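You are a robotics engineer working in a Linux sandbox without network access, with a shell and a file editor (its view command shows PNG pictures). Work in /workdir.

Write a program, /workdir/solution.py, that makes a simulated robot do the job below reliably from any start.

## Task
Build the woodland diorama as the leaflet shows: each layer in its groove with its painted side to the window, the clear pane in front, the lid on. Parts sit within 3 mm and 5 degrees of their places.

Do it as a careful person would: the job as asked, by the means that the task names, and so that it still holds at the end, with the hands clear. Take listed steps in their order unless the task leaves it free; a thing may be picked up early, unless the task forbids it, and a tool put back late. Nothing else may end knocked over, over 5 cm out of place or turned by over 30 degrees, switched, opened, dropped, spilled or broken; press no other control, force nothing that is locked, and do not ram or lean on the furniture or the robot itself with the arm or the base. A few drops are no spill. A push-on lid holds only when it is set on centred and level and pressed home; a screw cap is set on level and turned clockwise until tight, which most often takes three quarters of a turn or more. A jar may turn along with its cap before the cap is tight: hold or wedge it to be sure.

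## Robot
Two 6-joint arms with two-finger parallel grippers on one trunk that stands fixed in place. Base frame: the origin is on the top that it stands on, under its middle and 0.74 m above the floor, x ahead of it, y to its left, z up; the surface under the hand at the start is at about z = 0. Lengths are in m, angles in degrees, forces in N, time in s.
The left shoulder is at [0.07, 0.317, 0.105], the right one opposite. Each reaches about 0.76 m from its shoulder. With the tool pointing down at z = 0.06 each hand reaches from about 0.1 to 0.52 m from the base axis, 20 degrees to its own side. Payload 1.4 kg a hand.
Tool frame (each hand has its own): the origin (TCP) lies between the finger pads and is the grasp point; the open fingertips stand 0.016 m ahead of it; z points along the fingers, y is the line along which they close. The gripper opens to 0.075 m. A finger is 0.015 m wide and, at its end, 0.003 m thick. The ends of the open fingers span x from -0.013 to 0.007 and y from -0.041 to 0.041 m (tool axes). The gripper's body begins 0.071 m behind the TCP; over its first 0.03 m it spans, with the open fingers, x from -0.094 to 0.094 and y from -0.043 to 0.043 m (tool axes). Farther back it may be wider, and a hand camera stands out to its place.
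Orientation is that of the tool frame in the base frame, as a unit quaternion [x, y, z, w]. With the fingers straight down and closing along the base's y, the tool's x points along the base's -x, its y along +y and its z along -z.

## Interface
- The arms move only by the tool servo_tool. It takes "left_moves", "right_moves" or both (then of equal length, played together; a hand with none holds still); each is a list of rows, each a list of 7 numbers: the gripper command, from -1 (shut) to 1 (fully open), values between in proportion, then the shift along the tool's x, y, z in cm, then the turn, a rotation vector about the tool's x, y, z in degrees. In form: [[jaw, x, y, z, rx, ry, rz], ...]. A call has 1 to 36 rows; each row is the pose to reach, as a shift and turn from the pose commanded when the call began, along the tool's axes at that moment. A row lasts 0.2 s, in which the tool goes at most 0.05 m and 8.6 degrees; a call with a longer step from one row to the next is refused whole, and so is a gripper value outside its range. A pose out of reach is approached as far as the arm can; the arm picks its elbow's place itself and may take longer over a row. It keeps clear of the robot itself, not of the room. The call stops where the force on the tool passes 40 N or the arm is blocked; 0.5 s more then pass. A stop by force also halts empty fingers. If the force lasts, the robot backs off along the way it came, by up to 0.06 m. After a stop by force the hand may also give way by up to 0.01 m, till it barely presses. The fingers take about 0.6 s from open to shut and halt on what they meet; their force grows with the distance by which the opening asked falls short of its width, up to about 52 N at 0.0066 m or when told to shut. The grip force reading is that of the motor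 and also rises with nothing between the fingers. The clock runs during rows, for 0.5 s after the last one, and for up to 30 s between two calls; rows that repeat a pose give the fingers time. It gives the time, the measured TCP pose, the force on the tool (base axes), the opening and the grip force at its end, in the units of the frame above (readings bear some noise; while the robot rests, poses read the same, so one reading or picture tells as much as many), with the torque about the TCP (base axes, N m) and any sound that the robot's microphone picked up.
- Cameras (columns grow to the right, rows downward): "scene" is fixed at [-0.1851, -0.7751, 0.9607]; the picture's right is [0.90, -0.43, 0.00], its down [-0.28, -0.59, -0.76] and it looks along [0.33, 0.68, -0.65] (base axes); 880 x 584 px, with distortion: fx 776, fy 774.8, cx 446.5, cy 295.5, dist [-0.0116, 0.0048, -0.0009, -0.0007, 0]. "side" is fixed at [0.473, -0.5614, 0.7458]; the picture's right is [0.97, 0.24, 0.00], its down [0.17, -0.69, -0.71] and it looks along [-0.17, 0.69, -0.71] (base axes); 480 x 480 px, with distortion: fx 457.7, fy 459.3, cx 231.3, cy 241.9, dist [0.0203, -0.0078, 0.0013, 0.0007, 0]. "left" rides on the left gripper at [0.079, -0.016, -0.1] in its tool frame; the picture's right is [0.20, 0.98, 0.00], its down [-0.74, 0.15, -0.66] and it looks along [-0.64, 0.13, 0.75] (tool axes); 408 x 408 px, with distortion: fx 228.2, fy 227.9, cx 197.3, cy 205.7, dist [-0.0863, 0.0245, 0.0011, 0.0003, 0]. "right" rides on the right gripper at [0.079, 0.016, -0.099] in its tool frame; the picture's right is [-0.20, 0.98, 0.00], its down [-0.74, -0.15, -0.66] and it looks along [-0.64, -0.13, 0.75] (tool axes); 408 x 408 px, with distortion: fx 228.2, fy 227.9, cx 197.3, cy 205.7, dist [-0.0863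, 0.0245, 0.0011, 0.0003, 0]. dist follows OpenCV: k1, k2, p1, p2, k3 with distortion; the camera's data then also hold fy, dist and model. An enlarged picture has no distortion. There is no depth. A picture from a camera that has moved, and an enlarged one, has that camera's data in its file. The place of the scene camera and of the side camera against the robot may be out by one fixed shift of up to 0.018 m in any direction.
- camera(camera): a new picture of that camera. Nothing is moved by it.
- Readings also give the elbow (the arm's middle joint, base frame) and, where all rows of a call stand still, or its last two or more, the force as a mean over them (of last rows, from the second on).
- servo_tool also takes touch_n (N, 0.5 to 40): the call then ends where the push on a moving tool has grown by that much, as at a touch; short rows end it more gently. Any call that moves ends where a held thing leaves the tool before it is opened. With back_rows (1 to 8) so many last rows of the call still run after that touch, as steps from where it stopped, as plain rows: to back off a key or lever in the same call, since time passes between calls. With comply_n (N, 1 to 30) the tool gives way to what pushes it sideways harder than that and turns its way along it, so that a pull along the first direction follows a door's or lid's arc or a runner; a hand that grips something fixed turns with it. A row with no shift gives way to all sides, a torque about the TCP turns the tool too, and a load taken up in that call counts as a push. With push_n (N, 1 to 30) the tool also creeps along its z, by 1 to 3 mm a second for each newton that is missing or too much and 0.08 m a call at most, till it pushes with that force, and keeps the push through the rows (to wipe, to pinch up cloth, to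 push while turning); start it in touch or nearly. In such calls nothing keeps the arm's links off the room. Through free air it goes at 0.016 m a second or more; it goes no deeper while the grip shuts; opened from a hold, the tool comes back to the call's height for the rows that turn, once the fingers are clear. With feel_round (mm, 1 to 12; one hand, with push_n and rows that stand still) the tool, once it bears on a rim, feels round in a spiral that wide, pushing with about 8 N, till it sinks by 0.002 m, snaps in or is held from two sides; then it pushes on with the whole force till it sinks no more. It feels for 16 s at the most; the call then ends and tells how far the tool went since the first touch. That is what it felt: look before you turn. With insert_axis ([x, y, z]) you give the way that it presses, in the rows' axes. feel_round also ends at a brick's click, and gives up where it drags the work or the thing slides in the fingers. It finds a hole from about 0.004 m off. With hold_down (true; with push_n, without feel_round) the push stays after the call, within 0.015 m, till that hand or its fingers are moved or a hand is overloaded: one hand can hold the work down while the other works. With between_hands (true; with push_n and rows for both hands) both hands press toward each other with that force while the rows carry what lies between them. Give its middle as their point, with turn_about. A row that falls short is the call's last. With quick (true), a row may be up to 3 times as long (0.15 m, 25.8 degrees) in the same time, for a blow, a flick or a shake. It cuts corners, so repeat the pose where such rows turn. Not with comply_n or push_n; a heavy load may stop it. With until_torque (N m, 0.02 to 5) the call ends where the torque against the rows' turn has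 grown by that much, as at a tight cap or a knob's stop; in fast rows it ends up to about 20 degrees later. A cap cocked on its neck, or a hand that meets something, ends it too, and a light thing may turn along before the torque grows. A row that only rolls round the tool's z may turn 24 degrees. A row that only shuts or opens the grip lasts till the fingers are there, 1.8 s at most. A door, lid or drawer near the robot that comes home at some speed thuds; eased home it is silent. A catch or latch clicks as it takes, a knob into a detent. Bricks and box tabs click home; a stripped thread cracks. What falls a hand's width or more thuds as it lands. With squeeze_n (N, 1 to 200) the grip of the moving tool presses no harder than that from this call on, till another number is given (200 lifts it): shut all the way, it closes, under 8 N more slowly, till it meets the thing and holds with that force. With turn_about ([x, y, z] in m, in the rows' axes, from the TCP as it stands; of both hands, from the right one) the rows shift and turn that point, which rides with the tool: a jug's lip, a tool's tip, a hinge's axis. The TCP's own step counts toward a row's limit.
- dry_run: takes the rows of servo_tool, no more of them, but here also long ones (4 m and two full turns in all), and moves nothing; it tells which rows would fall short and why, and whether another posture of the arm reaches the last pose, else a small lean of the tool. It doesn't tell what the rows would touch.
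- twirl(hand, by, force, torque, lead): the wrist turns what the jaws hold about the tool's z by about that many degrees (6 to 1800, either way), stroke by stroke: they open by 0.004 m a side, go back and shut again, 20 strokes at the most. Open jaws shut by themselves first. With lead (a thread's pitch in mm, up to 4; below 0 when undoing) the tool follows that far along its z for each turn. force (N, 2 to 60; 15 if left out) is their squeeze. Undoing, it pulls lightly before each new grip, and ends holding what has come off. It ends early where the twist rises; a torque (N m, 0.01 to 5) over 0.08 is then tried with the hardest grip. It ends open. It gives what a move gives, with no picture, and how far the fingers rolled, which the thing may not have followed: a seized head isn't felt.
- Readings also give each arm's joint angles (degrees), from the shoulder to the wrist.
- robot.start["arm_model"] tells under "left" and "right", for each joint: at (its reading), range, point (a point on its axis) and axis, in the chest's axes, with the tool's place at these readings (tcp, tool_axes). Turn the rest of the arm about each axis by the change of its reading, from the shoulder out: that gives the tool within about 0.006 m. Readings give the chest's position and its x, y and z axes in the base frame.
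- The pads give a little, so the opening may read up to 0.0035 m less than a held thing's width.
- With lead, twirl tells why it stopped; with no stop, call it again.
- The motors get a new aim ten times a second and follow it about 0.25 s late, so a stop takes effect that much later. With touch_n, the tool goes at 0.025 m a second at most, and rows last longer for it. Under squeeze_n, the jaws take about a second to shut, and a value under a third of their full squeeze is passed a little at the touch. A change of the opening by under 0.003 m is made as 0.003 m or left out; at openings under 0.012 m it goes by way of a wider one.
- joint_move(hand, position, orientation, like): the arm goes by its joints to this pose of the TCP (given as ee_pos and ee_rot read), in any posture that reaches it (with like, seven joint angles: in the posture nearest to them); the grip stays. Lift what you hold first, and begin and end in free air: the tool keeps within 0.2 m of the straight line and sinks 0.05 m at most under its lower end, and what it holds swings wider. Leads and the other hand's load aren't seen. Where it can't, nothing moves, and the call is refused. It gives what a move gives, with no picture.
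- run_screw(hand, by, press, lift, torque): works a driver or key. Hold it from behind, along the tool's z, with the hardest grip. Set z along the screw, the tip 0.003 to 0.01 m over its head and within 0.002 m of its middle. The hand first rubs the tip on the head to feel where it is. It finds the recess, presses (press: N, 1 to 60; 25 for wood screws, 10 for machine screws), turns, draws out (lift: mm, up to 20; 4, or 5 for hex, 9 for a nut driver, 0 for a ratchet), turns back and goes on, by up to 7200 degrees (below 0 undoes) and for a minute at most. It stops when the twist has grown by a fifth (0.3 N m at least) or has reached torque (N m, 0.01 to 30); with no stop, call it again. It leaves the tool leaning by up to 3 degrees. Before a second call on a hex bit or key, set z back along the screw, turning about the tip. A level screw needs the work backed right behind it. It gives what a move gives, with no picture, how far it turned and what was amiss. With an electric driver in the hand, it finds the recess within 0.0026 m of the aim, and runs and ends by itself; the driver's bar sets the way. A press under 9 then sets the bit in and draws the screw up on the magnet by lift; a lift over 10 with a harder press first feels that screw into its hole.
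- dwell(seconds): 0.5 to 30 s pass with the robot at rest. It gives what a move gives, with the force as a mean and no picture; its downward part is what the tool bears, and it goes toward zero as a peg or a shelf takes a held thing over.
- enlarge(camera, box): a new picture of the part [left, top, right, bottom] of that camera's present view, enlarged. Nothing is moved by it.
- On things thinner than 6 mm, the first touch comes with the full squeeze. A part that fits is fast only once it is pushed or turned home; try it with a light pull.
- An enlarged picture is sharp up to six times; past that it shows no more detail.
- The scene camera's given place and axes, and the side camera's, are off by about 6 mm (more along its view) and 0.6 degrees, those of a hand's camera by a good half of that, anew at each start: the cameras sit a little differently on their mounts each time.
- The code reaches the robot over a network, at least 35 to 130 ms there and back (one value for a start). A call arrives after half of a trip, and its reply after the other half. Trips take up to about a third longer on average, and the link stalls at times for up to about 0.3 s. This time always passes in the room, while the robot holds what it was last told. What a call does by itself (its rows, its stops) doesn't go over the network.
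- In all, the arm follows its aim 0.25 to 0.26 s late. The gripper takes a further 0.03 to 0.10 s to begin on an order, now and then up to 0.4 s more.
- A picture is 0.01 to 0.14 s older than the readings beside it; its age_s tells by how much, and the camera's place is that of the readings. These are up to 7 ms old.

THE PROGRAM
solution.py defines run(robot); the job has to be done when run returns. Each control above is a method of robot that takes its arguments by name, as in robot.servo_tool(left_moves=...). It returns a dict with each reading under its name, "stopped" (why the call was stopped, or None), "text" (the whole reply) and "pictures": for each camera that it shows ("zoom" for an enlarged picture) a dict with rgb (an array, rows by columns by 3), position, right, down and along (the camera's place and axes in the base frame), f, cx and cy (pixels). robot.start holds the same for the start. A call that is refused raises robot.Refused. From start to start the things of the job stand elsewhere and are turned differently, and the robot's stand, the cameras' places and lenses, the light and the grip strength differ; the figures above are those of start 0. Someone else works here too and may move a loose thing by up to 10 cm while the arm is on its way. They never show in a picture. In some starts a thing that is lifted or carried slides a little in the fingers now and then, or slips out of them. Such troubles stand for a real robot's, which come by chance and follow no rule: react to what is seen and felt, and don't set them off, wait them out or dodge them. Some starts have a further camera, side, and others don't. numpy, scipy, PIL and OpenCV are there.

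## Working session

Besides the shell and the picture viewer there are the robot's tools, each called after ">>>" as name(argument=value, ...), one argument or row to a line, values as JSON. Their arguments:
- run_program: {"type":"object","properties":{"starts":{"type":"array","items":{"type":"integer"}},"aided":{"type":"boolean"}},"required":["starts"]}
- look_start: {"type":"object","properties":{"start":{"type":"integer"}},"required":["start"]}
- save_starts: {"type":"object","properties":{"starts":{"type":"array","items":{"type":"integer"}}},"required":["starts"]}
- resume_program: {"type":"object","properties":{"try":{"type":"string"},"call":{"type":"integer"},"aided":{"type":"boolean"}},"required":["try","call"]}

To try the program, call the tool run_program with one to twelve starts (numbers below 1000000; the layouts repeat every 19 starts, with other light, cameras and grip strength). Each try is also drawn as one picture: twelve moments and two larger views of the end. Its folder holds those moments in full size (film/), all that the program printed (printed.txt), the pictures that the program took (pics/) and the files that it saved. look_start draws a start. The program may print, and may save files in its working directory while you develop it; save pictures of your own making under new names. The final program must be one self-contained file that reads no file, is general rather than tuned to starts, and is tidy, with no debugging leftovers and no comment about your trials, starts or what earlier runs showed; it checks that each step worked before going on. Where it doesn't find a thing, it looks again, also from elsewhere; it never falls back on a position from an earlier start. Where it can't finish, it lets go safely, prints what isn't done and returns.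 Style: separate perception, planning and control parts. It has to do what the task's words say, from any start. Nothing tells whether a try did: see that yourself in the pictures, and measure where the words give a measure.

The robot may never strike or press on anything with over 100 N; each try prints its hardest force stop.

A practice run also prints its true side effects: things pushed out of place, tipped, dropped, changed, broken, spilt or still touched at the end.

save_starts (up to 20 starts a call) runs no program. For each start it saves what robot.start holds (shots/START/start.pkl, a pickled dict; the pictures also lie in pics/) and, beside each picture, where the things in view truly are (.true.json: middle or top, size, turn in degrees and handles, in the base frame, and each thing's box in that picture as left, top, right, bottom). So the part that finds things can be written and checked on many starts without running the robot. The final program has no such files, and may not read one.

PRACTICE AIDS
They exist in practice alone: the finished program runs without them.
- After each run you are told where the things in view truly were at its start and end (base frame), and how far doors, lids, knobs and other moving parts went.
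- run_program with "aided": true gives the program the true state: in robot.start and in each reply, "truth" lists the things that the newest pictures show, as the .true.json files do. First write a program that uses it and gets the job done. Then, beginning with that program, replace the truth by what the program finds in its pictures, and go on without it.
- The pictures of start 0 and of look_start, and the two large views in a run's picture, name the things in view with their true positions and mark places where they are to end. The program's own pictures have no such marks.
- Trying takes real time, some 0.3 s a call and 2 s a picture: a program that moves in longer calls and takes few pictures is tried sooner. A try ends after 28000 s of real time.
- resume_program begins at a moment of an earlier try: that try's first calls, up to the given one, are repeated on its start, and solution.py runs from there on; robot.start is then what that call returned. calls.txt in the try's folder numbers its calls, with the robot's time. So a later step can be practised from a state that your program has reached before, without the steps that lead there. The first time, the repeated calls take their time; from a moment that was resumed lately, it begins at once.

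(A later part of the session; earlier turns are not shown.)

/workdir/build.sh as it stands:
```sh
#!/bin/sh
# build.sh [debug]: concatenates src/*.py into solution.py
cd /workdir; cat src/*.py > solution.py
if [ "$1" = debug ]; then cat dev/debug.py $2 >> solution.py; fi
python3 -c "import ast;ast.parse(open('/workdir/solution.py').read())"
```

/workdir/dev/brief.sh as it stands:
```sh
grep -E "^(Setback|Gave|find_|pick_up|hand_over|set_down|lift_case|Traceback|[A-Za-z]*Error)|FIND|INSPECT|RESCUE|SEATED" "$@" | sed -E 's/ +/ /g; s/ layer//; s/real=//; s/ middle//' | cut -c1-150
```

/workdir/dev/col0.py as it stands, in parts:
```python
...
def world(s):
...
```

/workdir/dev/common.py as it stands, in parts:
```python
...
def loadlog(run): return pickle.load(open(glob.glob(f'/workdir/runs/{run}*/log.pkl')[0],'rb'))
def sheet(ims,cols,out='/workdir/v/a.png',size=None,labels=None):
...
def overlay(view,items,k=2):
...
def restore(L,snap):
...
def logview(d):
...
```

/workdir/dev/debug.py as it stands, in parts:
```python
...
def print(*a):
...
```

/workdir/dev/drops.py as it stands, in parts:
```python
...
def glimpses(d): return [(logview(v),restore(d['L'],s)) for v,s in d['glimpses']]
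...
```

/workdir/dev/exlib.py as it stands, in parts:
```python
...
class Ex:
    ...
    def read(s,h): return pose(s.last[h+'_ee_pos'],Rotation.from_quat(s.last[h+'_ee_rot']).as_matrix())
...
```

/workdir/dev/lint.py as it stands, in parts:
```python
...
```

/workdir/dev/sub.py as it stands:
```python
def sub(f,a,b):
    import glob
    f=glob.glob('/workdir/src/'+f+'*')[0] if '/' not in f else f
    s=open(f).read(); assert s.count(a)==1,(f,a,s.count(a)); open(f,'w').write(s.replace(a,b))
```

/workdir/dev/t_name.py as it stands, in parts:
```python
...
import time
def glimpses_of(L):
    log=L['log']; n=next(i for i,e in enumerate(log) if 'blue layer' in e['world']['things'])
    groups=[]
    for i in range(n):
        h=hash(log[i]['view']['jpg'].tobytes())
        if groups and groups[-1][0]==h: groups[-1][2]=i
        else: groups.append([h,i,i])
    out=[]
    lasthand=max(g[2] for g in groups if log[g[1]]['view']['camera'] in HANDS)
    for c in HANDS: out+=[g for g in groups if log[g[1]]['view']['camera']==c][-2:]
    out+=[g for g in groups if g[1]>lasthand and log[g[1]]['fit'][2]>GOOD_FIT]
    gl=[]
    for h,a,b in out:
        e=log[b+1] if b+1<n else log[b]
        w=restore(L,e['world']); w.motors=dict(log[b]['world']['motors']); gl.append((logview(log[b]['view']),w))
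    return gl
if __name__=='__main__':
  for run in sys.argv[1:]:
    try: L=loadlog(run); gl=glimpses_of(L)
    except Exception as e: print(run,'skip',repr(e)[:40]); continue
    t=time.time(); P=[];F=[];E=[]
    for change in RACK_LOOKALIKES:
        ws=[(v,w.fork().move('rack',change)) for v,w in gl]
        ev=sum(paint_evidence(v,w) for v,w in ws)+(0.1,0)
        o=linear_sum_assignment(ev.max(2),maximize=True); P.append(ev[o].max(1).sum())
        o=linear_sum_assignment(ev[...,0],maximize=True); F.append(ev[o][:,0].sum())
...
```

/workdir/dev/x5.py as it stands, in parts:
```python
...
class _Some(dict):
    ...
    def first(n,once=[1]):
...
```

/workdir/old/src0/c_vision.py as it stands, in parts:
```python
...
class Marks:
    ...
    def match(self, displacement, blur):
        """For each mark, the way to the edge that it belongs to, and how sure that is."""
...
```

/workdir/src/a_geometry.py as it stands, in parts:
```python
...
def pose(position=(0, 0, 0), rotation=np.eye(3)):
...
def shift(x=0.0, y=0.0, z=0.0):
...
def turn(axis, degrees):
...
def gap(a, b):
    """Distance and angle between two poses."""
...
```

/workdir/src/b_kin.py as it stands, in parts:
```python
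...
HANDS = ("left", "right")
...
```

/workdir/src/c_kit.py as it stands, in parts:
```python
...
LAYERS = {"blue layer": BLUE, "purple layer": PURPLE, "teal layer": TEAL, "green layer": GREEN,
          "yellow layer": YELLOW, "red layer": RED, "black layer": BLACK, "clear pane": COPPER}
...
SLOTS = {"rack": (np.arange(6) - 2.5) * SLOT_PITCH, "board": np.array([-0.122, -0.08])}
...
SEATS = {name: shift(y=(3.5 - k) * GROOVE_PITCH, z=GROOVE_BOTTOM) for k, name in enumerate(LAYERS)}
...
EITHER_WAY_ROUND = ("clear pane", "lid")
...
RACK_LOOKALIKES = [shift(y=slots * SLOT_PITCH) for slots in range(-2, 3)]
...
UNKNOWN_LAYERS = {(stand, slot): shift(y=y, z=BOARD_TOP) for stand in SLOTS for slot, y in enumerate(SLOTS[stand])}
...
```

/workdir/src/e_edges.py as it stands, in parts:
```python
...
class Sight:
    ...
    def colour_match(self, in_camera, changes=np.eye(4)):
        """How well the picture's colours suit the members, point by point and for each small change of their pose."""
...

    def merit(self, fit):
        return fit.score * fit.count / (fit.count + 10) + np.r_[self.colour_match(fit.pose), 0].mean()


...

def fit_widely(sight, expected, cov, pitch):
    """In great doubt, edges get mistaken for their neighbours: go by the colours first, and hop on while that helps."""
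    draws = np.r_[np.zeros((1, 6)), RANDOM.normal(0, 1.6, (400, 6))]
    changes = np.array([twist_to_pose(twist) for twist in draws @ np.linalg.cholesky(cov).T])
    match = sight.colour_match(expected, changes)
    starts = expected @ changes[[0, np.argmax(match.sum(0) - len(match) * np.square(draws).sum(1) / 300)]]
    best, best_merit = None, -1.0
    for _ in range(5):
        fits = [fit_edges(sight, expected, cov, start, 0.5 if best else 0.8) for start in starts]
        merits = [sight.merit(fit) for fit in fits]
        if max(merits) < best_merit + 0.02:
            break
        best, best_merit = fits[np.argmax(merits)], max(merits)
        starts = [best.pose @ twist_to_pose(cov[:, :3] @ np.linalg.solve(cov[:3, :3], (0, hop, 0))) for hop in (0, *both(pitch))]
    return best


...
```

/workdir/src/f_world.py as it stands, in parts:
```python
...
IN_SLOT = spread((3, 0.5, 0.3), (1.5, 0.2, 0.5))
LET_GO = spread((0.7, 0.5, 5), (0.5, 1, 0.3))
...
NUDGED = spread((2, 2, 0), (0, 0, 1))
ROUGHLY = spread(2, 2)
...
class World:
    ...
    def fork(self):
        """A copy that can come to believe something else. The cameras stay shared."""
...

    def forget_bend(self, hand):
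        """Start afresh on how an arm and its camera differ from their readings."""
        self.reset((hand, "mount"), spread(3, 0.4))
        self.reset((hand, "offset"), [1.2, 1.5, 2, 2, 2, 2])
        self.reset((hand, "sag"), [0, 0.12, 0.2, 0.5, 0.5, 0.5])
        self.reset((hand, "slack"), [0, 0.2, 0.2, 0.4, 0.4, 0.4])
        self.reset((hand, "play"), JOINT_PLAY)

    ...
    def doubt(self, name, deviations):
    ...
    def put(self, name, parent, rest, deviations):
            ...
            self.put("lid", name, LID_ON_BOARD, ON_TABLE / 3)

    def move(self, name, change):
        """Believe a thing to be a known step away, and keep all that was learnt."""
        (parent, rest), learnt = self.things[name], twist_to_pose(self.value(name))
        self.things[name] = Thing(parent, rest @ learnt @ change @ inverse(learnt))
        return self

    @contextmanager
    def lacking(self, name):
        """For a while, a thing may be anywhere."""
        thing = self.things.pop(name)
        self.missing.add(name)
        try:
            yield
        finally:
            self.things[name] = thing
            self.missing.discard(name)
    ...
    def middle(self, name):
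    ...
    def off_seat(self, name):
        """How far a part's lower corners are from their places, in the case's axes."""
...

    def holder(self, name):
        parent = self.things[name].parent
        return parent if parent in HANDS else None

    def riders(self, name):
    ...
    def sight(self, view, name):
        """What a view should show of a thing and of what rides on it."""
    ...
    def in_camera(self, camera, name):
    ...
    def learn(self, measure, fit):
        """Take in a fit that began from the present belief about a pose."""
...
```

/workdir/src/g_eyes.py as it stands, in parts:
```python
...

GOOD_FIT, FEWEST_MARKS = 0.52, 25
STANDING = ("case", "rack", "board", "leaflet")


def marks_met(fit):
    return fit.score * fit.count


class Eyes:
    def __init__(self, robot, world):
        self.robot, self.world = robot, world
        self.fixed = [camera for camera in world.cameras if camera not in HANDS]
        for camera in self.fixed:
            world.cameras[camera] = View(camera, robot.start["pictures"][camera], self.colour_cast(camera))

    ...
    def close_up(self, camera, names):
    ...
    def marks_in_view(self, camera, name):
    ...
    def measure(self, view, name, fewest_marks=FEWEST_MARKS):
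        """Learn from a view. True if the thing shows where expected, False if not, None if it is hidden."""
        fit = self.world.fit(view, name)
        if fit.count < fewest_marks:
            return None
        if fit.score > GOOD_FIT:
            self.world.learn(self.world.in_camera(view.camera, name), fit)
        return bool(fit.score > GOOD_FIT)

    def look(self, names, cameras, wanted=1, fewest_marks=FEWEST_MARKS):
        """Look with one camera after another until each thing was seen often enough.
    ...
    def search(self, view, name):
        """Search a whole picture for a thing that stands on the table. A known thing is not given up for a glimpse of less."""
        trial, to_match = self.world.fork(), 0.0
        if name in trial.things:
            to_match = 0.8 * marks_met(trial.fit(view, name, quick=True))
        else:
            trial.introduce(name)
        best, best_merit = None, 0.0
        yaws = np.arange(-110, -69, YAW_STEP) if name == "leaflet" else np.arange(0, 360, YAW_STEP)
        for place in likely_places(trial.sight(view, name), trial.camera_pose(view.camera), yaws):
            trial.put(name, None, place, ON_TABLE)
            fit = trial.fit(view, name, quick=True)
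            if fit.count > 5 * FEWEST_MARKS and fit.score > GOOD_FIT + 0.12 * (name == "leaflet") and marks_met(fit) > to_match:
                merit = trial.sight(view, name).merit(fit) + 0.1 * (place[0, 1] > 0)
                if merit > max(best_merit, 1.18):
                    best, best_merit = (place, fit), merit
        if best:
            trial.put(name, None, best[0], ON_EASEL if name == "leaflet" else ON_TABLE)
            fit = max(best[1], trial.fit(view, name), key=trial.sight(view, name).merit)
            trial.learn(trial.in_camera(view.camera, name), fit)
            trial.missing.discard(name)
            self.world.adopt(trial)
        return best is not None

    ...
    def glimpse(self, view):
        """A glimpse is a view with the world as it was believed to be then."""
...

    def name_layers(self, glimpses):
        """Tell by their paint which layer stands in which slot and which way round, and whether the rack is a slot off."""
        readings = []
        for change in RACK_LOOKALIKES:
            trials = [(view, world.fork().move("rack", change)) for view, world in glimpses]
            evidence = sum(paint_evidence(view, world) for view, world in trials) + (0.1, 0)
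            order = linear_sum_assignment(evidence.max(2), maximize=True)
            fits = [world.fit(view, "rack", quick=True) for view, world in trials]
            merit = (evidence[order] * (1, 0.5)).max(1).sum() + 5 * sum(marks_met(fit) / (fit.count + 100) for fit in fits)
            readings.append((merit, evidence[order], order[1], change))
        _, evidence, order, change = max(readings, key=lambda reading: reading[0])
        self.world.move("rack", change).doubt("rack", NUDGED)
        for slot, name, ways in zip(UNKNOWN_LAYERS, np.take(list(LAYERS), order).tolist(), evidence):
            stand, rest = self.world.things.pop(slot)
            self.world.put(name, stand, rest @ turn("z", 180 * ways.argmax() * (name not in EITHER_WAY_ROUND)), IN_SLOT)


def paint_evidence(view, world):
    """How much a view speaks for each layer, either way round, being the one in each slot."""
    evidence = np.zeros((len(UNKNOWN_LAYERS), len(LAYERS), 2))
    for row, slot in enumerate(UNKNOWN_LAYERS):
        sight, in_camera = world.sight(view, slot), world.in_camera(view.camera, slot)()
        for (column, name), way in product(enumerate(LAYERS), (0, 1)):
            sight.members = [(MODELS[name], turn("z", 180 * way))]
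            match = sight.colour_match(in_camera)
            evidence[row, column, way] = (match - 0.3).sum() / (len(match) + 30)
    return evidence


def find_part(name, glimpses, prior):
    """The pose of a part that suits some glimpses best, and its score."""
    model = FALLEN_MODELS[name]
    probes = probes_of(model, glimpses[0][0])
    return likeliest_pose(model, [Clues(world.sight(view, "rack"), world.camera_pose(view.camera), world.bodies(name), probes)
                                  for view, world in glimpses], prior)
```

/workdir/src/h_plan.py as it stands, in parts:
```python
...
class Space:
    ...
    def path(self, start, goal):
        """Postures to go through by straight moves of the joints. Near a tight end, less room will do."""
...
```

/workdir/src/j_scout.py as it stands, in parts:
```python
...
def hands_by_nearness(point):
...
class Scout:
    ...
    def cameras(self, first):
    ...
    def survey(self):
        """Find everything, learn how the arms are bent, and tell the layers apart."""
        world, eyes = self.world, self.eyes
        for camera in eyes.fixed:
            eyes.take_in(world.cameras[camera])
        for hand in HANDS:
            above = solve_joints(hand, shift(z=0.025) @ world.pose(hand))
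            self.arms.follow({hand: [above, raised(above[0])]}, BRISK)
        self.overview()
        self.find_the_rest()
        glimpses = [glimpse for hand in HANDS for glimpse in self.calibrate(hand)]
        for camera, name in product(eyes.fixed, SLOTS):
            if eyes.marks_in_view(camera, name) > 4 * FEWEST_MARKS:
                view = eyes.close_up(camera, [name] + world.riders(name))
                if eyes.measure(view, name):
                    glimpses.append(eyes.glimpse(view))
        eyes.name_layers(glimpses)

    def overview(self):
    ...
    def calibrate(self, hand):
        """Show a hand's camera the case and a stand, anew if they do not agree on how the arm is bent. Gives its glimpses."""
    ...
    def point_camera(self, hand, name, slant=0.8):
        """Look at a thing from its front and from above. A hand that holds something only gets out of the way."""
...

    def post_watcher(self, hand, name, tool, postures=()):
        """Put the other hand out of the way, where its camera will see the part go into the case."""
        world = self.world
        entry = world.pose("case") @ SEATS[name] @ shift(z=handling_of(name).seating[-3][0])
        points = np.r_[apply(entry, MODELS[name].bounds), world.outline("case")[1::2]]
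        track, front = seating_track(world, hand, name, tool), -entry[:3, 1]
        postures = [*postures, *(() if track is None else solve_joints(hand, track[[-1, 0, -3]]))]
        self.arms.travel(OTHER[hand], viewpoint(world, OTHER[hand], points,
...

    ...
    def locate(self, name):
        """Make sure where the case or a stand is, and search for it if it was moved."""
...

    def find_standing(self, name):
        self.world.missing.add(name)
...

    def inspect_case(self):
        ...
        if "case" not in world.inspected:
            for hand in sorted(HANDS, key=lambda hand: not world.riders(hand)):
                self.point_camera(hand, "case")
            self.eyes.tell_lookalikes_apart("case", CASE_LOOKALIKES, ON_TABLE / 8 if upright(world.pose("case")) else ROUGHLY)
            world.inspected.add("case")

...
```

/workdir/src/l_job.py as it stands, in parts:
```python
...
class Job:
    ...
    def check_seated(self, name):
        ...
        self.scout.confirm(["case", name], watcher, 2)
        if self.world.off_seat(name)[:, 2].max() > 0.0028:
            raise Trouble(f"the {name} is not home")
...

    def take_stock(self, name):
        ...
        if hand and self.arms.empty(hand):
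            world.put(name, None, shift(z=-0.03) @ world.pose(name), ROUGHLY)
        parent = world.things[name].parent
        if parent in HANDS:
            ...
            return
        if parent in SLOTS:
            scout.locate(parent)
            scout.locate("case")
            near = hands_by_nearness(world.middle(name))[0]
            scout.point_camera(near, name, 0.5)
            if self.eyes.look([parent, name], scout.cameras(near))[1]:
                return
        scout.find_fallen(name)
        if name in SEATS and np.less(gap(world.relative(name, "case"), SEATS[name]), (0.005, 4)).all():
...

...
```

```bash
cd /workdir; cat > /tmp/e.py <<'E'
exec(open('/workdir/dev/sub.py').read())
s=open('/workdir/src/g_eyes.py').read()
a=s.index('    def name_layers(self, glimpses):'); b=s.index('def paint_evidence(')
s=s[:a]+'''    def glimpses_of_stands(self):
        """Glimpses by the fixed cameras of the rack and the board, where they show as expected."""
        for camera, name in product(self.fixed, SLOTS):
            if self.marks_in_view(camera, name) > 4 * FEWEST_MARKS:
                view = self.close_up(camera, [name] + self.world.riders(name))
                if self.measure(view, name):
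                    yield self.glimpse(view)


'''+s[b:]
a=s.index('def find_part(')
s=s[:a]+'''def read_slots(glimpses):
    """Tell by their paint which layer stands in which slot and which way round, and by how much the rack is misplaced."""
    readings = []
    for change in RACK_LOOKALIKES:
        trials = [(view, world.fork().move("rack", change)) for view, world in glimpses]
        paints = np.array([paint_evidence(view, world) for view, world in trials])
        evidence = paints.sum(0) + (0.1, 0)
        slots, layers = linear_sum_assignment(evidence.max(2), maximize=True)
        turned = evidence[slots, layers].argmax(1)
        fits = [world.fit(view, "rack", quick=True) for view, world in trials]
        merits = paints[:, slots, layers, turned] @ (1 - turned / 2) + [5 * marks_met(fit) / (fit.count + 100) for fit in fits]
        readings.append((merits, np.take(list(LAYERS), layers).tolist(), turned, change))
    merits = np.array([reading[0] for reading in readings])
    best, unchanged = merits.sum(1).argmax(), len(merits) // 2
    return SlotReading(*readings[best][1:], best == unchanged and (merits - merits[unchanged]).max() < 0.7)


'''+s[a:]
s=s.replace('''STANDING = ("case", "rack", "board", "leaflet")
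''','''STANDING = ("case", "rack", "board", "leaflet")

# agreed: no glimpse shows the rack some slots away from where it was believed to be.
SlotReading = namedtuple("SlotReading", "names turned change agreed")
''')
open('/workdir/src/g_eyes.py','w').write(s)
sub('g_','''                merit = trial.sight(view, name).merit(fit) + 0.1 * (place[0, 1] > 0)
                if merit > max(best_merit, 1.18):
                    best, best_merit = (place, fit), merit
''','''                merit = trial.sight(view, name).merit(fit) + 0.1 * (place[0, 1] > 0)
                if merit > 1.18 and merit + breadth(fit) > best_merit:
                    best, best_merit = (place, fit), merit + breadth(fit)
''')
sub('g_','''            fit = max(best[1], trial.fit(view, name), key=trial.sight(view, name).merit)
''','''            sight = trial.sight(view, name)
            fit = max(best[1], trial.fit(view, name), key=lambda found: sight.merit(found) + breadth(found))
''')
sub('g_','''def marks_met(fit):
    return fit.score * fit.count


''','')
sub('e_e','''def fit_widely(''','''def marks_met(fit):
    return fit.score * fit.count


def breadth(fit):
    """Extra merit for explaining more of the picture."""
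    return 0.3 * np.log(fit.count + 10)


def fit_widely(''')
sub('e_e','merits = [sight.merit(fit) for fit in fits]','merits = [sight.merit(fit) + breadth(fit) for fit in fits]')
sub('j_','''        glimpses = [glimpse for hand in HANDS for glimpse in self.calibrate(hand)]
        for camera, name in product(eyes.fixed, SLOTS):
            if eyes.marks_in_view(camera, name) > 4 * FEWEST_MARKS:
                view = eyes.close_up(camera, [name] + world.riders(name))
                if eyes.measure(view, name):
                    glimpses.append(eyes.glimpse(view))
        eyes.name_layers(glimpses)
''','''        first_belief = world.fork()
        for _ in range(3):
            world.go_back(first_belief)
            reading = read_slots([*self.calibrate("left"), *self.calibrate("right"), *eyes.glimpses_of_stands()])
            if reading.agreed:
                break
            first_belief.move("rack", reading.change)
        world.name_layers(reading)
''')
sub('f_','''    def forget_bend(self, hand):''','''    def go_back(self, earlier):
        """Unlearn all that came after an earlier belief. The arms stay where they are."""
        vars(self).update(vars(earlier.fork()), motors=self.motors, opening=self.opening)

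    def forget_bend(self, hand):''')
sub('f_','''    @contextmanager
    def lacking(''','''    def name_layers(self, reading):
        """Put the layers in place of their stand-ins."""
        self.move("rack", reading.change).doubt("rack", NUDGED)
        for slot, name, turned in zip(UNKNOWN_LAYERS, reading.names, reading.turned):
            stand, rest = self.things.pop(slot)
            self.put(name, stand, rest @ turn("z", 180 * turned * (name not in EITHER_WAY_ROUND)), IN_SLOT)

    @contextmanager
    def lacking(''')
E
python /tmp/e.py; grep -n "name_layers" dev/debug.py dev/*.sh; python - <<'E'
s=open('/workdir/dev/t_name.py').read()
s=s[:s.index("if __name__")]
s=s.replace("    groups=[]\n","    if trim: n-=5*trim\n    groups=[]\n").replace("def glimpses_of(L):","def glimpses_of(L,trim=0):")
s+='''if __name__=='__main__':
  src=open('/workdir/src/g_eyes.py').read(); src=src[src.index('def read_slots'):src.index('def find_part')].replace('    return SlotReading','    print(np.round(merits.sum(1)-merits[2].sum(),1),np.round((merits-merits[2]).max(0),2),end=" ")\\n    return SlotReading'); exec(src)
  for run in sys.argv[1:]:
    run,_,trim=os.path.basename(run).partition(':')
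    try: L=loadlog(run); gl=glimpses_of(L,int(trim or 0))
    except Exception as e: continue
    print(run,end=' '); r=read_slots(gl); print(''.join(n[2] for n in r.names),r.turned[[0,1,2,3,4,5,7]].sum(),r.agreed,flush=True)
'''
open('/workdir/dev/t_name.py','w').write(s)
E
cd dev; export OMP_NUM_THREADS=1 OPENBLAS_NUM_THREADS=1; (timeout 560 python t_name.py 044_start255:7 028_start219 ../runs/041_* ../runs/040_* > /tmp/n0 & timeout 560 python t_name.py ../runs/034_* ../runs/029_* > /tmp/n1; wait); cat /tmp/n0 /tmp/n1 | tr -s ' '
```

```text
044_start255 [-3.6 -2.3 0. 2.9 0.6] [1.41 2.17 0.08 0.36 0.71 0.56 0.06] raludeea 0 False
028_start219 [-3. -1.3 0. -1.5 -2.3] [1.43 0.1 0.08 0.19 0. 0.06 0. 0.03] raludeea 0 False
041_start245 [-4.8 -2.7 0. -4. -5.2] [0.16 0. 0.03 0.01 0. 0. 0. 0.01] raludeea 0 True
041_start246 [-7.1 -3.9 0. -2.7 -5.4] [0.12 0. 0. 0.06 0. 0.01 0. 0.06] raludeea 0 True
041_start247 [-6.4 -3.5 0. -3.8 -5.5] [0. 0. 0. 0.04 0. 0. 0. 0.06] raludeea 0 True
041_start248 [-8.2 -4.9 0. -3.5 -5.4] [0. 0. 0. 0.03 0. 0. 0. 0.04] raludeea 0 True
041_start249 [-8.1 -3.6 0. -4.1 -4.7] [0. 0. 0. 0.02 0. 0.02 0. 0. ] raludeea 0 True
041_start250 [-7.9 -4.5 0. -3.8 -6.7] [0. 0. 0. 0.01 0. 0.02 0. 0.01] raludeea 0 True
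041_start252 [-3.6 -1.9 0. -2.6 -4.1] [0. 0. 0.12 0.01 0. 0. 0.01] raludeea 0 True
041_start253 [-6.4 -3.9 0. -4.5 -7.4] [0. 0. 0. 0.01 0. 0. 0. 0.01] raludeea 0 True
041_start254 [-3.2 -2.3 0. -6.2 -8.9] [0. 0. 0.24 0.02 0. 0. 0. 0.05] raludeea 0 True
041_start270 [-4.4 -1.1 0. -0.6 -1. ] [0. 0. 0.19 0.06] raludeea 0 True
040_start0 [-7.1 -4.4 0. -3. -5.2] [0. 0. 0. 0. 0. 0.01 0. 0.02] raludeea 0 True
040_start1 [-6.3 -3.1 0. -3.2 -4.2] [0. 0. 0.06 0.04 0. 0.02 0. 0. ] raludeea 0 True
040_start15 [-6. -2.8 0. -5.5 -8.7] [0. 0. 0. 0. 0. 0.09 0. 0.01] raludeea 0 True
040_start17 [-6.3 -2.9 0. -3.1 -4.5] [0. 0. 0.01 0.04 0. 0. 0. 0.02] raludeea 0 True
040_start2 [-5.2 -2.6 0. -3.2 -4.8] [0. 0. 0. 0.05 0. 0.02 0. 0. ] raludeea 0 True
040_start3 [-7.3 -3.8 0. -5.1 -7.9] [0.02 0. 0. 0.02 0. 0. 0. 0.1 ] raludeea 0 True
040_start5 [-7. -4.6 0. -6. -7.6] [0. 0. 0. 0.02 0. 0. 0. 0. ] raludeea 0 True
040_start6 [-5.6 -3.1 0. -2.6 -5.1] [0. 0. 0. 0.01 0. 0. 0. 0.04] raludeea 0 True
034_start235 [-2.9 -1.8 0. -1.8 -3.1] [0.04 0. 0.47 0. 0. 0.01] raludeea 0 True
034_start236 [-6.3 -3. 0. -3.4 -4.4] [0.02 0. 0.42 0.01 0. 0.04 0. 0.03] raludeea 0 True
034_start237 [-4.8 -2.2 0. -2.7 -4.7] [0.17 0.09 0. 0.03 0. 0.04 0. 0. ] raludeea 0 True
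034_start238 [-7.6 -4.6 0. -5.4 -8.2] [0. 0. 0. 0.02 0. 0.11 0. 0. ] raludeea 0 True
034_start239 [-6.7 -3.1 0. -4.3 -5.4] [0. 0. 0. 0.01 0. 0. 0.02] raludeea 0 True
034_start240 [-8.6 -4.7 0. -4.2 -6.3] [0. 0. 0. 0. 0. 0. 0. 0.06] raludeea 0 True
034_start241 [-4.6 -3.2 0. -5.1 -7.3] [0. 0. 0. 0. 0. 0. 0.03] raludeea 0 True
034_start242 [-7.9 -3.6 0. -5. -8. ] [0. 0. 0. 0.04 0. 0.06 0. 0.03] raludeea 0 True
034_start243 [-6.9 -3.8 0. -4.3 -7. ] [0. 0. 0. 0.14 0. 0. 0. 0.05] raludeea 0 True
034_start244 [-6.6 -4.5 0. -4.1 -6.1] [0.06 0. 0. 0. 0. 0.1 0. 0. ] raludeea 0 True
029_start218 [-5.7 -3.3 0. -3.3 -4.8] [0.25 0. 0. 0.04 0. 0.04 0. 0. ] raludeea 0 True
029_start219 [-7.4 -3.6 0. -3. -4.6] [0. 0. 0. 0.04 0. 0. 0. 0. ] raludeea 0 True
029_start224 [-6.2 -3.3 0. -4.7 -6. ] [0. 0. 0. 0.09 0. 0.01 0. 0.03] raludeea 0 True
029_start228 [-6.2 -3.7 0. -2.8 -5.3] [0. 0. 0. 0.03 0. 0.02 0. 0.01] raludeea 0 True
029_start229 [-6.2 -3.6 0. -2.6 -4.8] [0. 0. 0. 0.02 0. 0.04 0. 0.06] raludeea 0 True
029_start230 [-5.1 -3.7 0. -3.4 -5.1] [0. 0. 0. 0.01 0. 0.05 0. 0.06] raludeea 0 True
029_start231 [-6.8 -3.8 0. -4.5 -7. ] [0. 0. 0. 0. 0. 0.02 0. 0.02] raludeea 0 True
029_start233 [-5.4 -3.7 0. -3.7 -6.3] [0.1 0. 0. 0. 0. 0.01 0. 0.07] raludeea 0 True
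029_start234 [-8.5 -5. 0. -3.1 -5.2] [0.11 0. 0. 0. 0. 0.03 0. 0.01] raludeea 0 True
029_start251 [-6.9 -3.4 0. -3.4 -5.6] [0. 0. 0. 0.06 0. 0.06 0. 0. ] raludeea 0 True
```

```bash
cd /workdir; sh dev/brief.sh runs/044_start258/debug.txt | sed -n '/SEATED black/,$p' | cut -c1-130 | head -24; awk '/SEATED black/{f=1} f{print} /not home/{if(f)exit}' runs/044_start258/debug.txt | cut -c1-125 | tr -s ' ' | tail -42
```

```text
 SEATED black [0. 0. 0. 0. 0. 0.]
hand_over ['clear pane'] t=416.3 575 call=227
Setback: the clear pane is not home.
find_fallen ['clear pane'] t=475.1 650 call=265
 FIND#0 clear pane OnGround 4 score 0.10 [ 213.3 -231.2 82.2] y [-0.66, -0.17, -0.73] z [-0.74, -0.07, 0.67]
 FIND#1 clear pane OnGround 8 score 0.09 [ 211.5 -215.3 82.5] y [-0.63, -0.15, -0.76] z [-0.76, -0.09, 0.65]
 RESCUE clea 5.6 left open0.024 tip[-24 0 94] pitch0 p0 lift[ 0 0 13]
pick_up [] t=511.4 718 call=283
Setback: the fingers did not close on the clear pane alone.
find_fallen ['clear pane'] t=566.4 751 call=307
 FIND#2 clear pane OnGround 4 score 0.07 [ 212.3 -237.8 142.5] y [0.76, 0.62, 0.18] z [-0.07, 0.36, -0.93]
 FIND#3 clear pane OnGround 8 score 0.09 [ 169.9 -238.4 72.8] y [0.97, 0.16, -0.16] z [0.17, -0.0, 0.99]
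 FIND#4 clear pane OnGround 12 score 0.08 [ 165.2 -223.7 73.6] y [0.96, 0.17, -0.21] z [0.21, 0.03, 0.98]
 RESCUE clea 7.3 left open0.0 tip[-72 0 88] pitch0 p0 lift[-2 0 13]
Setback: the clear pane is not where it was expected.
find_fallen ['clear pane'] t=669.8 866 call=339
 FIND#5 clear pane OnGround 4 score 0.06 [ 215.6 -231. 87.3] y [-0.62, -0.08, -0.78] z [-0.77, -0.15, 0.62]
 FIND#6 clear pane OnGround 8 score 0.07 [ 208.4 -231.4 79.7] y [-0.76, -0.12, -0.63] z [-0.63, -0.09, 0.77]
Setback: the fingers cannot get at the clear pane.
find_fallen ['clear pane'] t=707.0 924 call=357
 FIND#7 clear pane OnGround 4 score 0.05 [ 163. -219.6 81.1] y [0.95, 0.23, -0.22] z [0.25, -0.11, 0.96]
 FIND#8 clear pane OnGround 8 score 0.07 [ 164.5 -222.7 72.8] y [-0.96, -0.16, 0.24] z [0.23, 0.03, 0.97]
 RESCUE clea 3.2 left open0.024 tip[-27 0 87] pitch0 p0 lift[-1 0 9]
pick_up [] t=760.2 976 call=375
seat ['clear pane'] t=445.5 real=609 call=242
 call243 right rows13 lag [-0.2 0.1 0.1 0.5 0.7 -0.8] strain 1.7 F [1.0, -0.5, -0.4] w 0.0361 
 call244 left rows13 lag [-0.3 0. -0.2 -1.3 0.7 -0.7] strain 7.7 F [-0.5, 2.1, -1.7] w 0.003 
 call245 right rows17 lag [-0.1 0. -0.1 0.8 -0.6 0.5] strain 3.7 F [0.8, -0.7, -0.8] w 0.0361 
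 fit#291 right case 0.76 n179 c0.74/557 [-1.2 -0.8 -0.2 -0.1 0.2 0.2]
 fit#292 right clear pane 0.00 n0 c-1.00/0 [0. 0. 0. 0. 0. 0.]
 fit#293 left case 0.75 n295 c0.63/451 [ 0.8 1.7 2.8 -0.3 -0.4 0.3]
 fit#294 left clear pane 0.66 n112 c0.80/233 [-0.9 0. -0.3 -0.1 -0.1 -0.1]
 fit#295 scene case 0.73 n298 c0.73/441 [-0.3 -1.4 0.1 0. 0. -0.1]
 fit#296 scene clear pane 0.75 n89 c0.95/168 [-1.4 -0.3 -0.7 0.1 0.1 -0.2]
 off seat [ -7.7 -1.2 100.6 0.6 2.2 -1.3] in hand [-2.1 -0.1 -0.8 0. 0. -0.2]
 call249 left rows13 lag [-0. 0. 0.3 -1.8 0.3 -0.3] strain 4.7 F [0.1, 0.3, -0.1] w 0.003 
 fit#297 right case 0.75 n179 c0.76/556 [-0.1 -0.1 0. 0. 0.1 0. ]
 fit#298 right clear pane 0.00 n0 c-1.00/0 [0. 0. 0. 0. 0. 0.]
 fit#299 left case 0.66 n435 c0.59/781 [-0.4 0.4 -0.1 0. 0. 0. ]
 fit#300 left clear pane 0.64 n113 c0.80/229 [0.7 0. 0.1 0. 0. 0.1]
 fit#301 scene case 0.72 n455 c0.68/668 [-0.1 -0.2 0. 0. 0. 0. ]
 fit#302 scene clear pane 0.69 n97 c0.94/198 [ 1.1 1.5 1.2 -0.4 0.1 0.2]
 off seat [-1.1 0.5 83.2 -0.1 1.3 -0.1] in hand [-0.3 0.2 0.2 -0.1 0.1 -0.1]
 call253 left rows3 lag [-0.1 -0.3 0.5 -2. 0.2 -0.3] strain 6.9 F [0.9, -1.0, 0.6] w 0.003 
 call254 left rows3 lag [-0.1 -0.4 0.2 -1.7 0.2 -0.3] strain 8.3 F [1.1, -1.4, -0.7] w 0.003 
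 call255 left rows3 lag [-0.1 -0.4 0. -1.2 0.2 -0.3] strain 7.9 F [1.3, -2.2, -0.4] w 0.003 
 settled 1.1 in 3
 call256 left rows8 lag [ 0.1 -0.1 0.1 -0.3 0.1 0.3] strain 1.5 F [-0.1, -0.5, 1.4] w 0.003 
 fit#303 right case 0.75 n178 c0.75/562 [ 0.3 -0.1 -0.1 0. 0. 0. ]
 fit#304 right clear pane 0.00 n0 c-1.00/0 [0. 0. 0. 0. 0. 0.]
 fit#305 left case 0.75 n526 c0.71/1020 [ 0.2 -1.1 0.5 -0.2 -0.1 -0.1]
 fit#306 left clear pane 0.64 n110 c0.85/225 [ 0. 0. -0.3 0. 0.1 0. ]
 fit#307 scene case 0.71 n540 c0.63/932 [ 0. -0.2 0. 0. 0. 0. ]
 fit#308 scene clear pane 0.74 n103 c0.96/211 [-0.5 0. 0.2 -0.1 0.2 0. ]
 off seat [ 1.3 -1. 70.3 -0.3 0.1 -0.1] in hand [-0.7 0.1 0. -0.2 0.4 -0.1]
 call260 left rows15 lag [-0. 0.2 0.3 0.1 0.1 0.3] strain 4.1 F [-0.5, -1.5, 1.7] w 0.003 
 call261 left rows2 lag [0. 0.1 0. 0.2 0.1 0.2] strain 2.0 F [-0.3, 0.6, 0.1] w 0.0131 
 call262 left rows7 lag [-0. -0.2 -0.3 0.8 0.2 0.2] strain 1.2 F [-0.1, -0.2, -1.7] w 0.0131 
check_seated ['clear pane'] t=475.1 real=647 call=262
 fit#309 left case 0.50 n266 c0.79/1647 [ 2. 0. 2.9 0.1 -0.4 0. ]
 fit#310 left clear pane 0.79 n121 c0.92/191 [ 1.1 -0.8 2.5 1. -0.3 0.2]
 fit#311 right case 0.75 n176 c0.76/547 [0.2 0.2 0.1 0. 0. 0. ]
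 fit#312 right clear pane 0.00 n0 c-1.00/0 [0. 0. 0. 0. 0. 0.]
 fit#313 scene case 0.67 n678 c0.64/1231 [ 0.1 -0.2 0. 0. 0. 0. ]
 fit#314 scene clear pane 0.66 n64 c0.97/120 [ 0.5 0.3 2.5 -0.5 -0.3 0.3]
Setback: the clear pane is not home.
```

```bash
cd /workdir/dev; export OMP_NUM_THREADS=1 OPENBLAS_NUM_THREADS=1; cat > /tmp/a.py <<'E'
import sys; sys.path.insert(0,'/workdir/dev')
from common import *
L=loadlog('044_start258'); ims=[]
for i in 306,310,314:
    e=L['log'][i]; ims.append(overlay(logview(e['view']),[],1))
for i in 309,311,315: w=restore(L,L['log'][i]['world']); print(i, w.off_seat('clear pane')*1000 if 'clear pane' in w.things else '')
sheet(ims,3,size=380)
E
python /tmp/a.py | tr -s ' ' | tr '\n' ' '
```

```text
309 [[ 0. -0. 0.]  [ 0. -0. 0.]  [ 0. -0. 0.]  [ 0. -0. 0.]] 311 [[ 0.2505 -0.7954 1.1876]  [ 0.2381 -0.796 1.2549]  [ 0.2496 -0.3947 1.4829]  [ 0.2371 -0.3953 1.5503]] 315  
```

View /workdir/v/a.png

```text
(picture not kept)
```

```bash
cd /workdir; cat > /tmp/c.py <<'E'
import re,glob,numpy as np,collections
D=collections.defaultdict(list)
for f in glob.glob('/workdir/runs/0[234][4179]_*/debug.txt'):
    if '255' in f or '041_start270' in f or '021' in f or '024' in f: continue
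    stage=''
    for l in open(f):
        if l[0].isalpha(): stage=l.split()[0]
        m=re.match(r'\s+fit#\d+ (\w+) (\w+ layer|clear pane|lid) ([\d.]+) n(\d+) c([-\d.]+)/(\d+)',l)
        if m and float(m[3])>.52 and int(m[4])>=25 and stage in('pick','seat','check_seated','hand_over'): D[stage,m[2] if 'layer' not in m[2] else 'layer'].append((float(m[5]),int(m[6])))
for k in sorted(D):
    a=np.array(D[k]); print(k,len(a),np.percentile(a[:,0],[0,.5,2,10,50]),'<.25:',(a[:,0]<.25).sum())
E
python /tmp/c.py
```

```text
('check_seated', 'clear pane') 95 [0.4    0.4094 0.4464 0.508  0.81  ] <.25: 0
('check_seated', 'layer') 667 [0.21   0.3133 0.39   0.64   0.88  ] <.25: 1
('check_seated', 'lid') 93 [0.79   0.7946 0.8    0.832  0.89  ] <.25: 0
('hand_over', 'clear pane') 125 [0.2    0.262  0.3392 0.52   0.7   ] <.25: 1
('hand_over', 'layer') 204 [0.35   0.39   0.4812 0.64   0.83  ] <.25: 0
('pick', 'clear pane') 94 [0.49   0.5179 0.55   0.633  0.84  ] <.25: 0
('pick', 'layer') 676 [0.16  0.31  0.375 0.54  0.77 ] <.25: 2
('pick', 'lid') 98 [0.7    0.7291 0.7788 0.837  0.89  ] <.25: 0
('seat', 'clear pane') 367 [0.14   0.2866 0.3332 0.45   0.7   ] <.25: 1
('seat', 'layer') 2121 [0.14  0.536 0.65  0.76  0.88 ] <.25: 3
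('seat', 'lid') 431 [0.76   0.7615 0.81   0.86   0.92  ] <.25: 0
```

```bash
cd /workdir; sed -i "s#0\[234\]\[4179\]_#0[34][0-9]_#; s#('pick','seat','check_seated','hand_over')#('search_site','pick_up','find_in_fingers')#; s#'255' in f#'255' in f or '258' in f#" /tmp/c.py; python /tmp/c.py; cat > /tmp/e.py <<'E'
exec(open('/workdir/dev/sub.py').read())
sub('e_e','''    def merit(self, fit):
        return fit.score * fit.count / (fit.count + 10) + np.r_[self.colour_match(fit.pose), 0].mean()
''','''    def colour_score(self, fit):
        return np.r_[self.colour_match(fit.pose), 0].mean()

    def merit(self, fit):
        return fit.score * fit.count / (fit.count + 10) + self.colour_score(fit)
''')
sub('g_','''        if fit.score > GOOD_FIT:
            self.world.learn(self.world.in_camera(view.camera, name), fit)
        return bool(fit.score > GOOD_FIT)
''','''        if fit.score <= GOOD_FIT or name in SEATS and self.world.sight(view, name).colour_score(fit) < WRONG_PAINT:
            return False
        self.world.learn(self.world.in_camera(view.camera, name), fit)
        return True
''')
sub('g_','GOOD_FIT, FEWEST_MARKS = 0.52, 25','GOOD_FIT, WRONG_PAINT, FEWEST_MARKS = 0.52, 0.24, 25')
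sub('f_','''    def holder(self, name):''','''    def home(self, name):
        return self.off_seat(name)[:, 2].max() < 0.0028

    def holder(self, name):''')
sub('j_','''    def find_standing(self, name):''','''    def look_again(self, name):
        """Whether a part shows in its slot or at its seat, from better viewpoints."""
        world, parent = self.world, self.world.things[name].parent
        near, far = hands_by_nearness(world.middle(name))
        if parent == "case":
            world.put(name, parent, SEATS[name], LET_GO)
            self.point_cameras("case")
        else:
            self.locate(parent)
            self.locate("case")
            self.point_camera(near, name, 0.5)
        return self.eyes.look([parent, name], self.cameras(near), 2)[1]

    def find_standing(self, name):''')
sub('j_','near, far = hands_by_nearness(world.middle(name))\n        if parent == "case"','near = hands_by_nearness(world.middle(name))[0]\n        if parent == "case"')
sub('j_','''            for hand in sorted(HANDS, key=lambda hand: not world.riders(hand)):
                self.point_camera(hand, "case")
''','''            self.point_cameras("case")
''')
sub('j_','''    def post_watcher(self''','''    def point_cameras(self, name):
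        """Look at a thing with both hands. The one that is more in the way goes first."""
        world = self.world
        for hand in sorted(HANDS, key=lambda hand: (not world.riders(hand), gap(world.pose(hand), world.pose(name))[0])):
            self.point_camera(hand, name)

    def post_watcher(self''')
sub('l_','''        if self.world.off_seat(name)[:, 2].max() > 0.0028:''','''        if not self.world.home(name):''')
sub('l_','''            world.put(name, None, shift(z=-0.03) @ world.pose(name), ROUGHLY)
''','''            if np.abs(world.off_seat(name)[:, :2]).max() < 0.008:
                world.put(name, "case", SEATS[name], LET_GO)
            else:
                world.put(name, None, shift(z=-0.03) @ world.pose(name), ROUGHLY)
''')
sub('l_','''        if parent in SLOTS:
            scout.locate(parent)
            scout.locate("case")
            near = hands_by_nearness(world.middle(name))[0]
            scout.point_camera(near, name, 0.5)
            if self.eyes.look([parent, name], scout.cameras(near))[1]:
                return
''','''        if parent and scout.look_again(name):
            if parent == "case" and not world.home(name):
                world.put(name, None, world.pose(name), ROUGHLY)
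            return
''')
E
python /tmp/e.py; grep -n "def gap" -A5 src/a_geometry.py; ./build.sh; python dev/lint.py
```

```text
('find_in_fingers', 'clear pane') 3 [0.7    0.7025 0.71   0.75   0.95  ] <.25: 0
('find_in_fingers', 'layer') 87 [0.49   0.5029 0.5272 0.736  0.88  ] <.25: 0
('find_in_fingers', 'lid') 6 [0.76   0.7625 0.77   0.81   0.94  ] <.25: 0
('pick_up', 'clear pane') 2 [0.94    0.94025 0.941   0.945   0.965  ] <.25: 0
('pick_up', 'layer') 174 [0.      0.02595 0.2538  0.516   0.89   ] <.25: 4
('pick_up', 'lid') 12 [0.92    0.92055 0.9222  0.931   0.96   ] <.25: 0
('search_site', 'clear pane') 2 [0.99    0.99005 0.9902  0.991   0.995  ] <.25: 0
('search_site', 'layer') 315 [0.14   0.18   0.2428 0.46   0.85  ] <.25: 7
('search_site', 'lid') 42 [0.8     0.80205 0.8082  0.88    0.95   ] <.25: 0
96:def gap(a, b):
97-    """Distance and angle between two poses."""
98-    twist = pose_to_twist(inverse(a) @ b)
99-    return np.linalg.norm(twist[..., :3], axis=-1), np.degrees(np.linalg.norm(twist[..., 3:], axis=-1))
100-
101-
unused def run
2819 lines; >130: [] >120: 35
```

```bash
cd /workdir; cat > /tmp/e.py <<'E'
exec(open('/workdir/dev/sub.py').read())
sub('l_','if np.abs(world.off_seat(name)[:, :2]).max() < 0.008:','if name in SEATS and np.abs(world.off_seat(name)[:, :2]).max() < 0.008:')
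E
python /tmp/e.py; echo "044_start258@264,clear pane,lid" > dev/resume.txt; ./build.sh debug dev/x5.py
```

```text
(no output)
```

>>> resume_program(
  try="044_start258",
  call=264,
)

```text
start 258: the program ran to its end; ended at 543 s after 42 calls; force stops 0; side effects: none; picture: runs/045_start258/film.png
truly, at the start (base frame, m): diorama case middle [0.244, -0.216, 0.062], turned -79.0 degrees; blue sky layer middle [0.283, 0.09, 0.058], turned -81.0 degrees; purple mountain layer middle [0.149, 0.069, 0.058], turned -81.0 degrees; teal hill layer middle [0.193, -0.479, 0.058], turned -104.0 degrees; green fir layer middle [0.372, 0.104, 0.058], turned -81.0 degrees; yellow fence layer middle [0.238, 0.083, 0.058], turned -81.0 degrees; red toadstool layer middle [0.327, 0.097, 0.058], turned -81.0 degrees; black bough layer middle [0.194, 0.076, 0.058], turned -81.0 degrees; clear pane middle [0.152, -0.468, 0.058], turned -104.0 degrees; skylight lid middle [0.311, -0.509, 0.036], turned -104.0 degrees; diorama leaflet middle [0.564, -0.155, 0.133], turned -86.0 degrees; ledger paper pad middle [0.58, 0.31, 0.006], turned -93.0 degrees; lid board middle [0.27, -0.499, 0.014], turned -104.0 degrees; layer rack middle [0.261, 0.086, 0.014], turned -81.0 degrees; floral paper pad middle [0.58, -0.575, 0.006], turned -88.0 degrees
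truly, at the end (base frame, m): diorama case middle [0.244, -0.216, 0.062], turned -79.0 degrees; blue sky layer middle [0.313, -0.202, 0.072], turned -79.0 degrees; purple mountain layer middle [0.293, -0.208, 0.072], turned -79.0 degrees; teal hill layer middle [0.273, -0.211, 0.072], turned -79.0 degrees; green fir layer middle [0.254, -0.213, 0.072], turned -79.0 degrees; yellow fence layer middle [0.234, -0.217, 0.072], turned -79.0 degrees; red toadstool layer middle [0.215, -0.222, 0.072], turned -79.0 degrees; black bough layer middle [0.195, -0.225, 0.072], turned -79.0 degrees; clear pane middle [0.175, -0.229, 0.072], turned -79.0 degrees; skylight lid middle [0.243, -0.216, 0.125], turned -79.0 degrees; lid board middle [0.27, -0.499, 0.014], turned -104.0 degrees; diorama leaflet middle [0.564, -0.155, 0.133], turned -86.0 degrees; ledger paper pad middle [0.58, 0.31, 0.006], turned -93.0 degrees; layer rack middle [0.261, 0.086, 0.014], turned -81.0 degrees; floral paper pad middle [0.58, -0.575, 0.006], turned -88.0 degrees
done=10 real=509 cpu=16 calls=42 resumed.
```

```bash
cd /workdir; rm -rf old/src_045; cp -r src old/src_045; ./build.sh debug
```

```text
(no output)
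```

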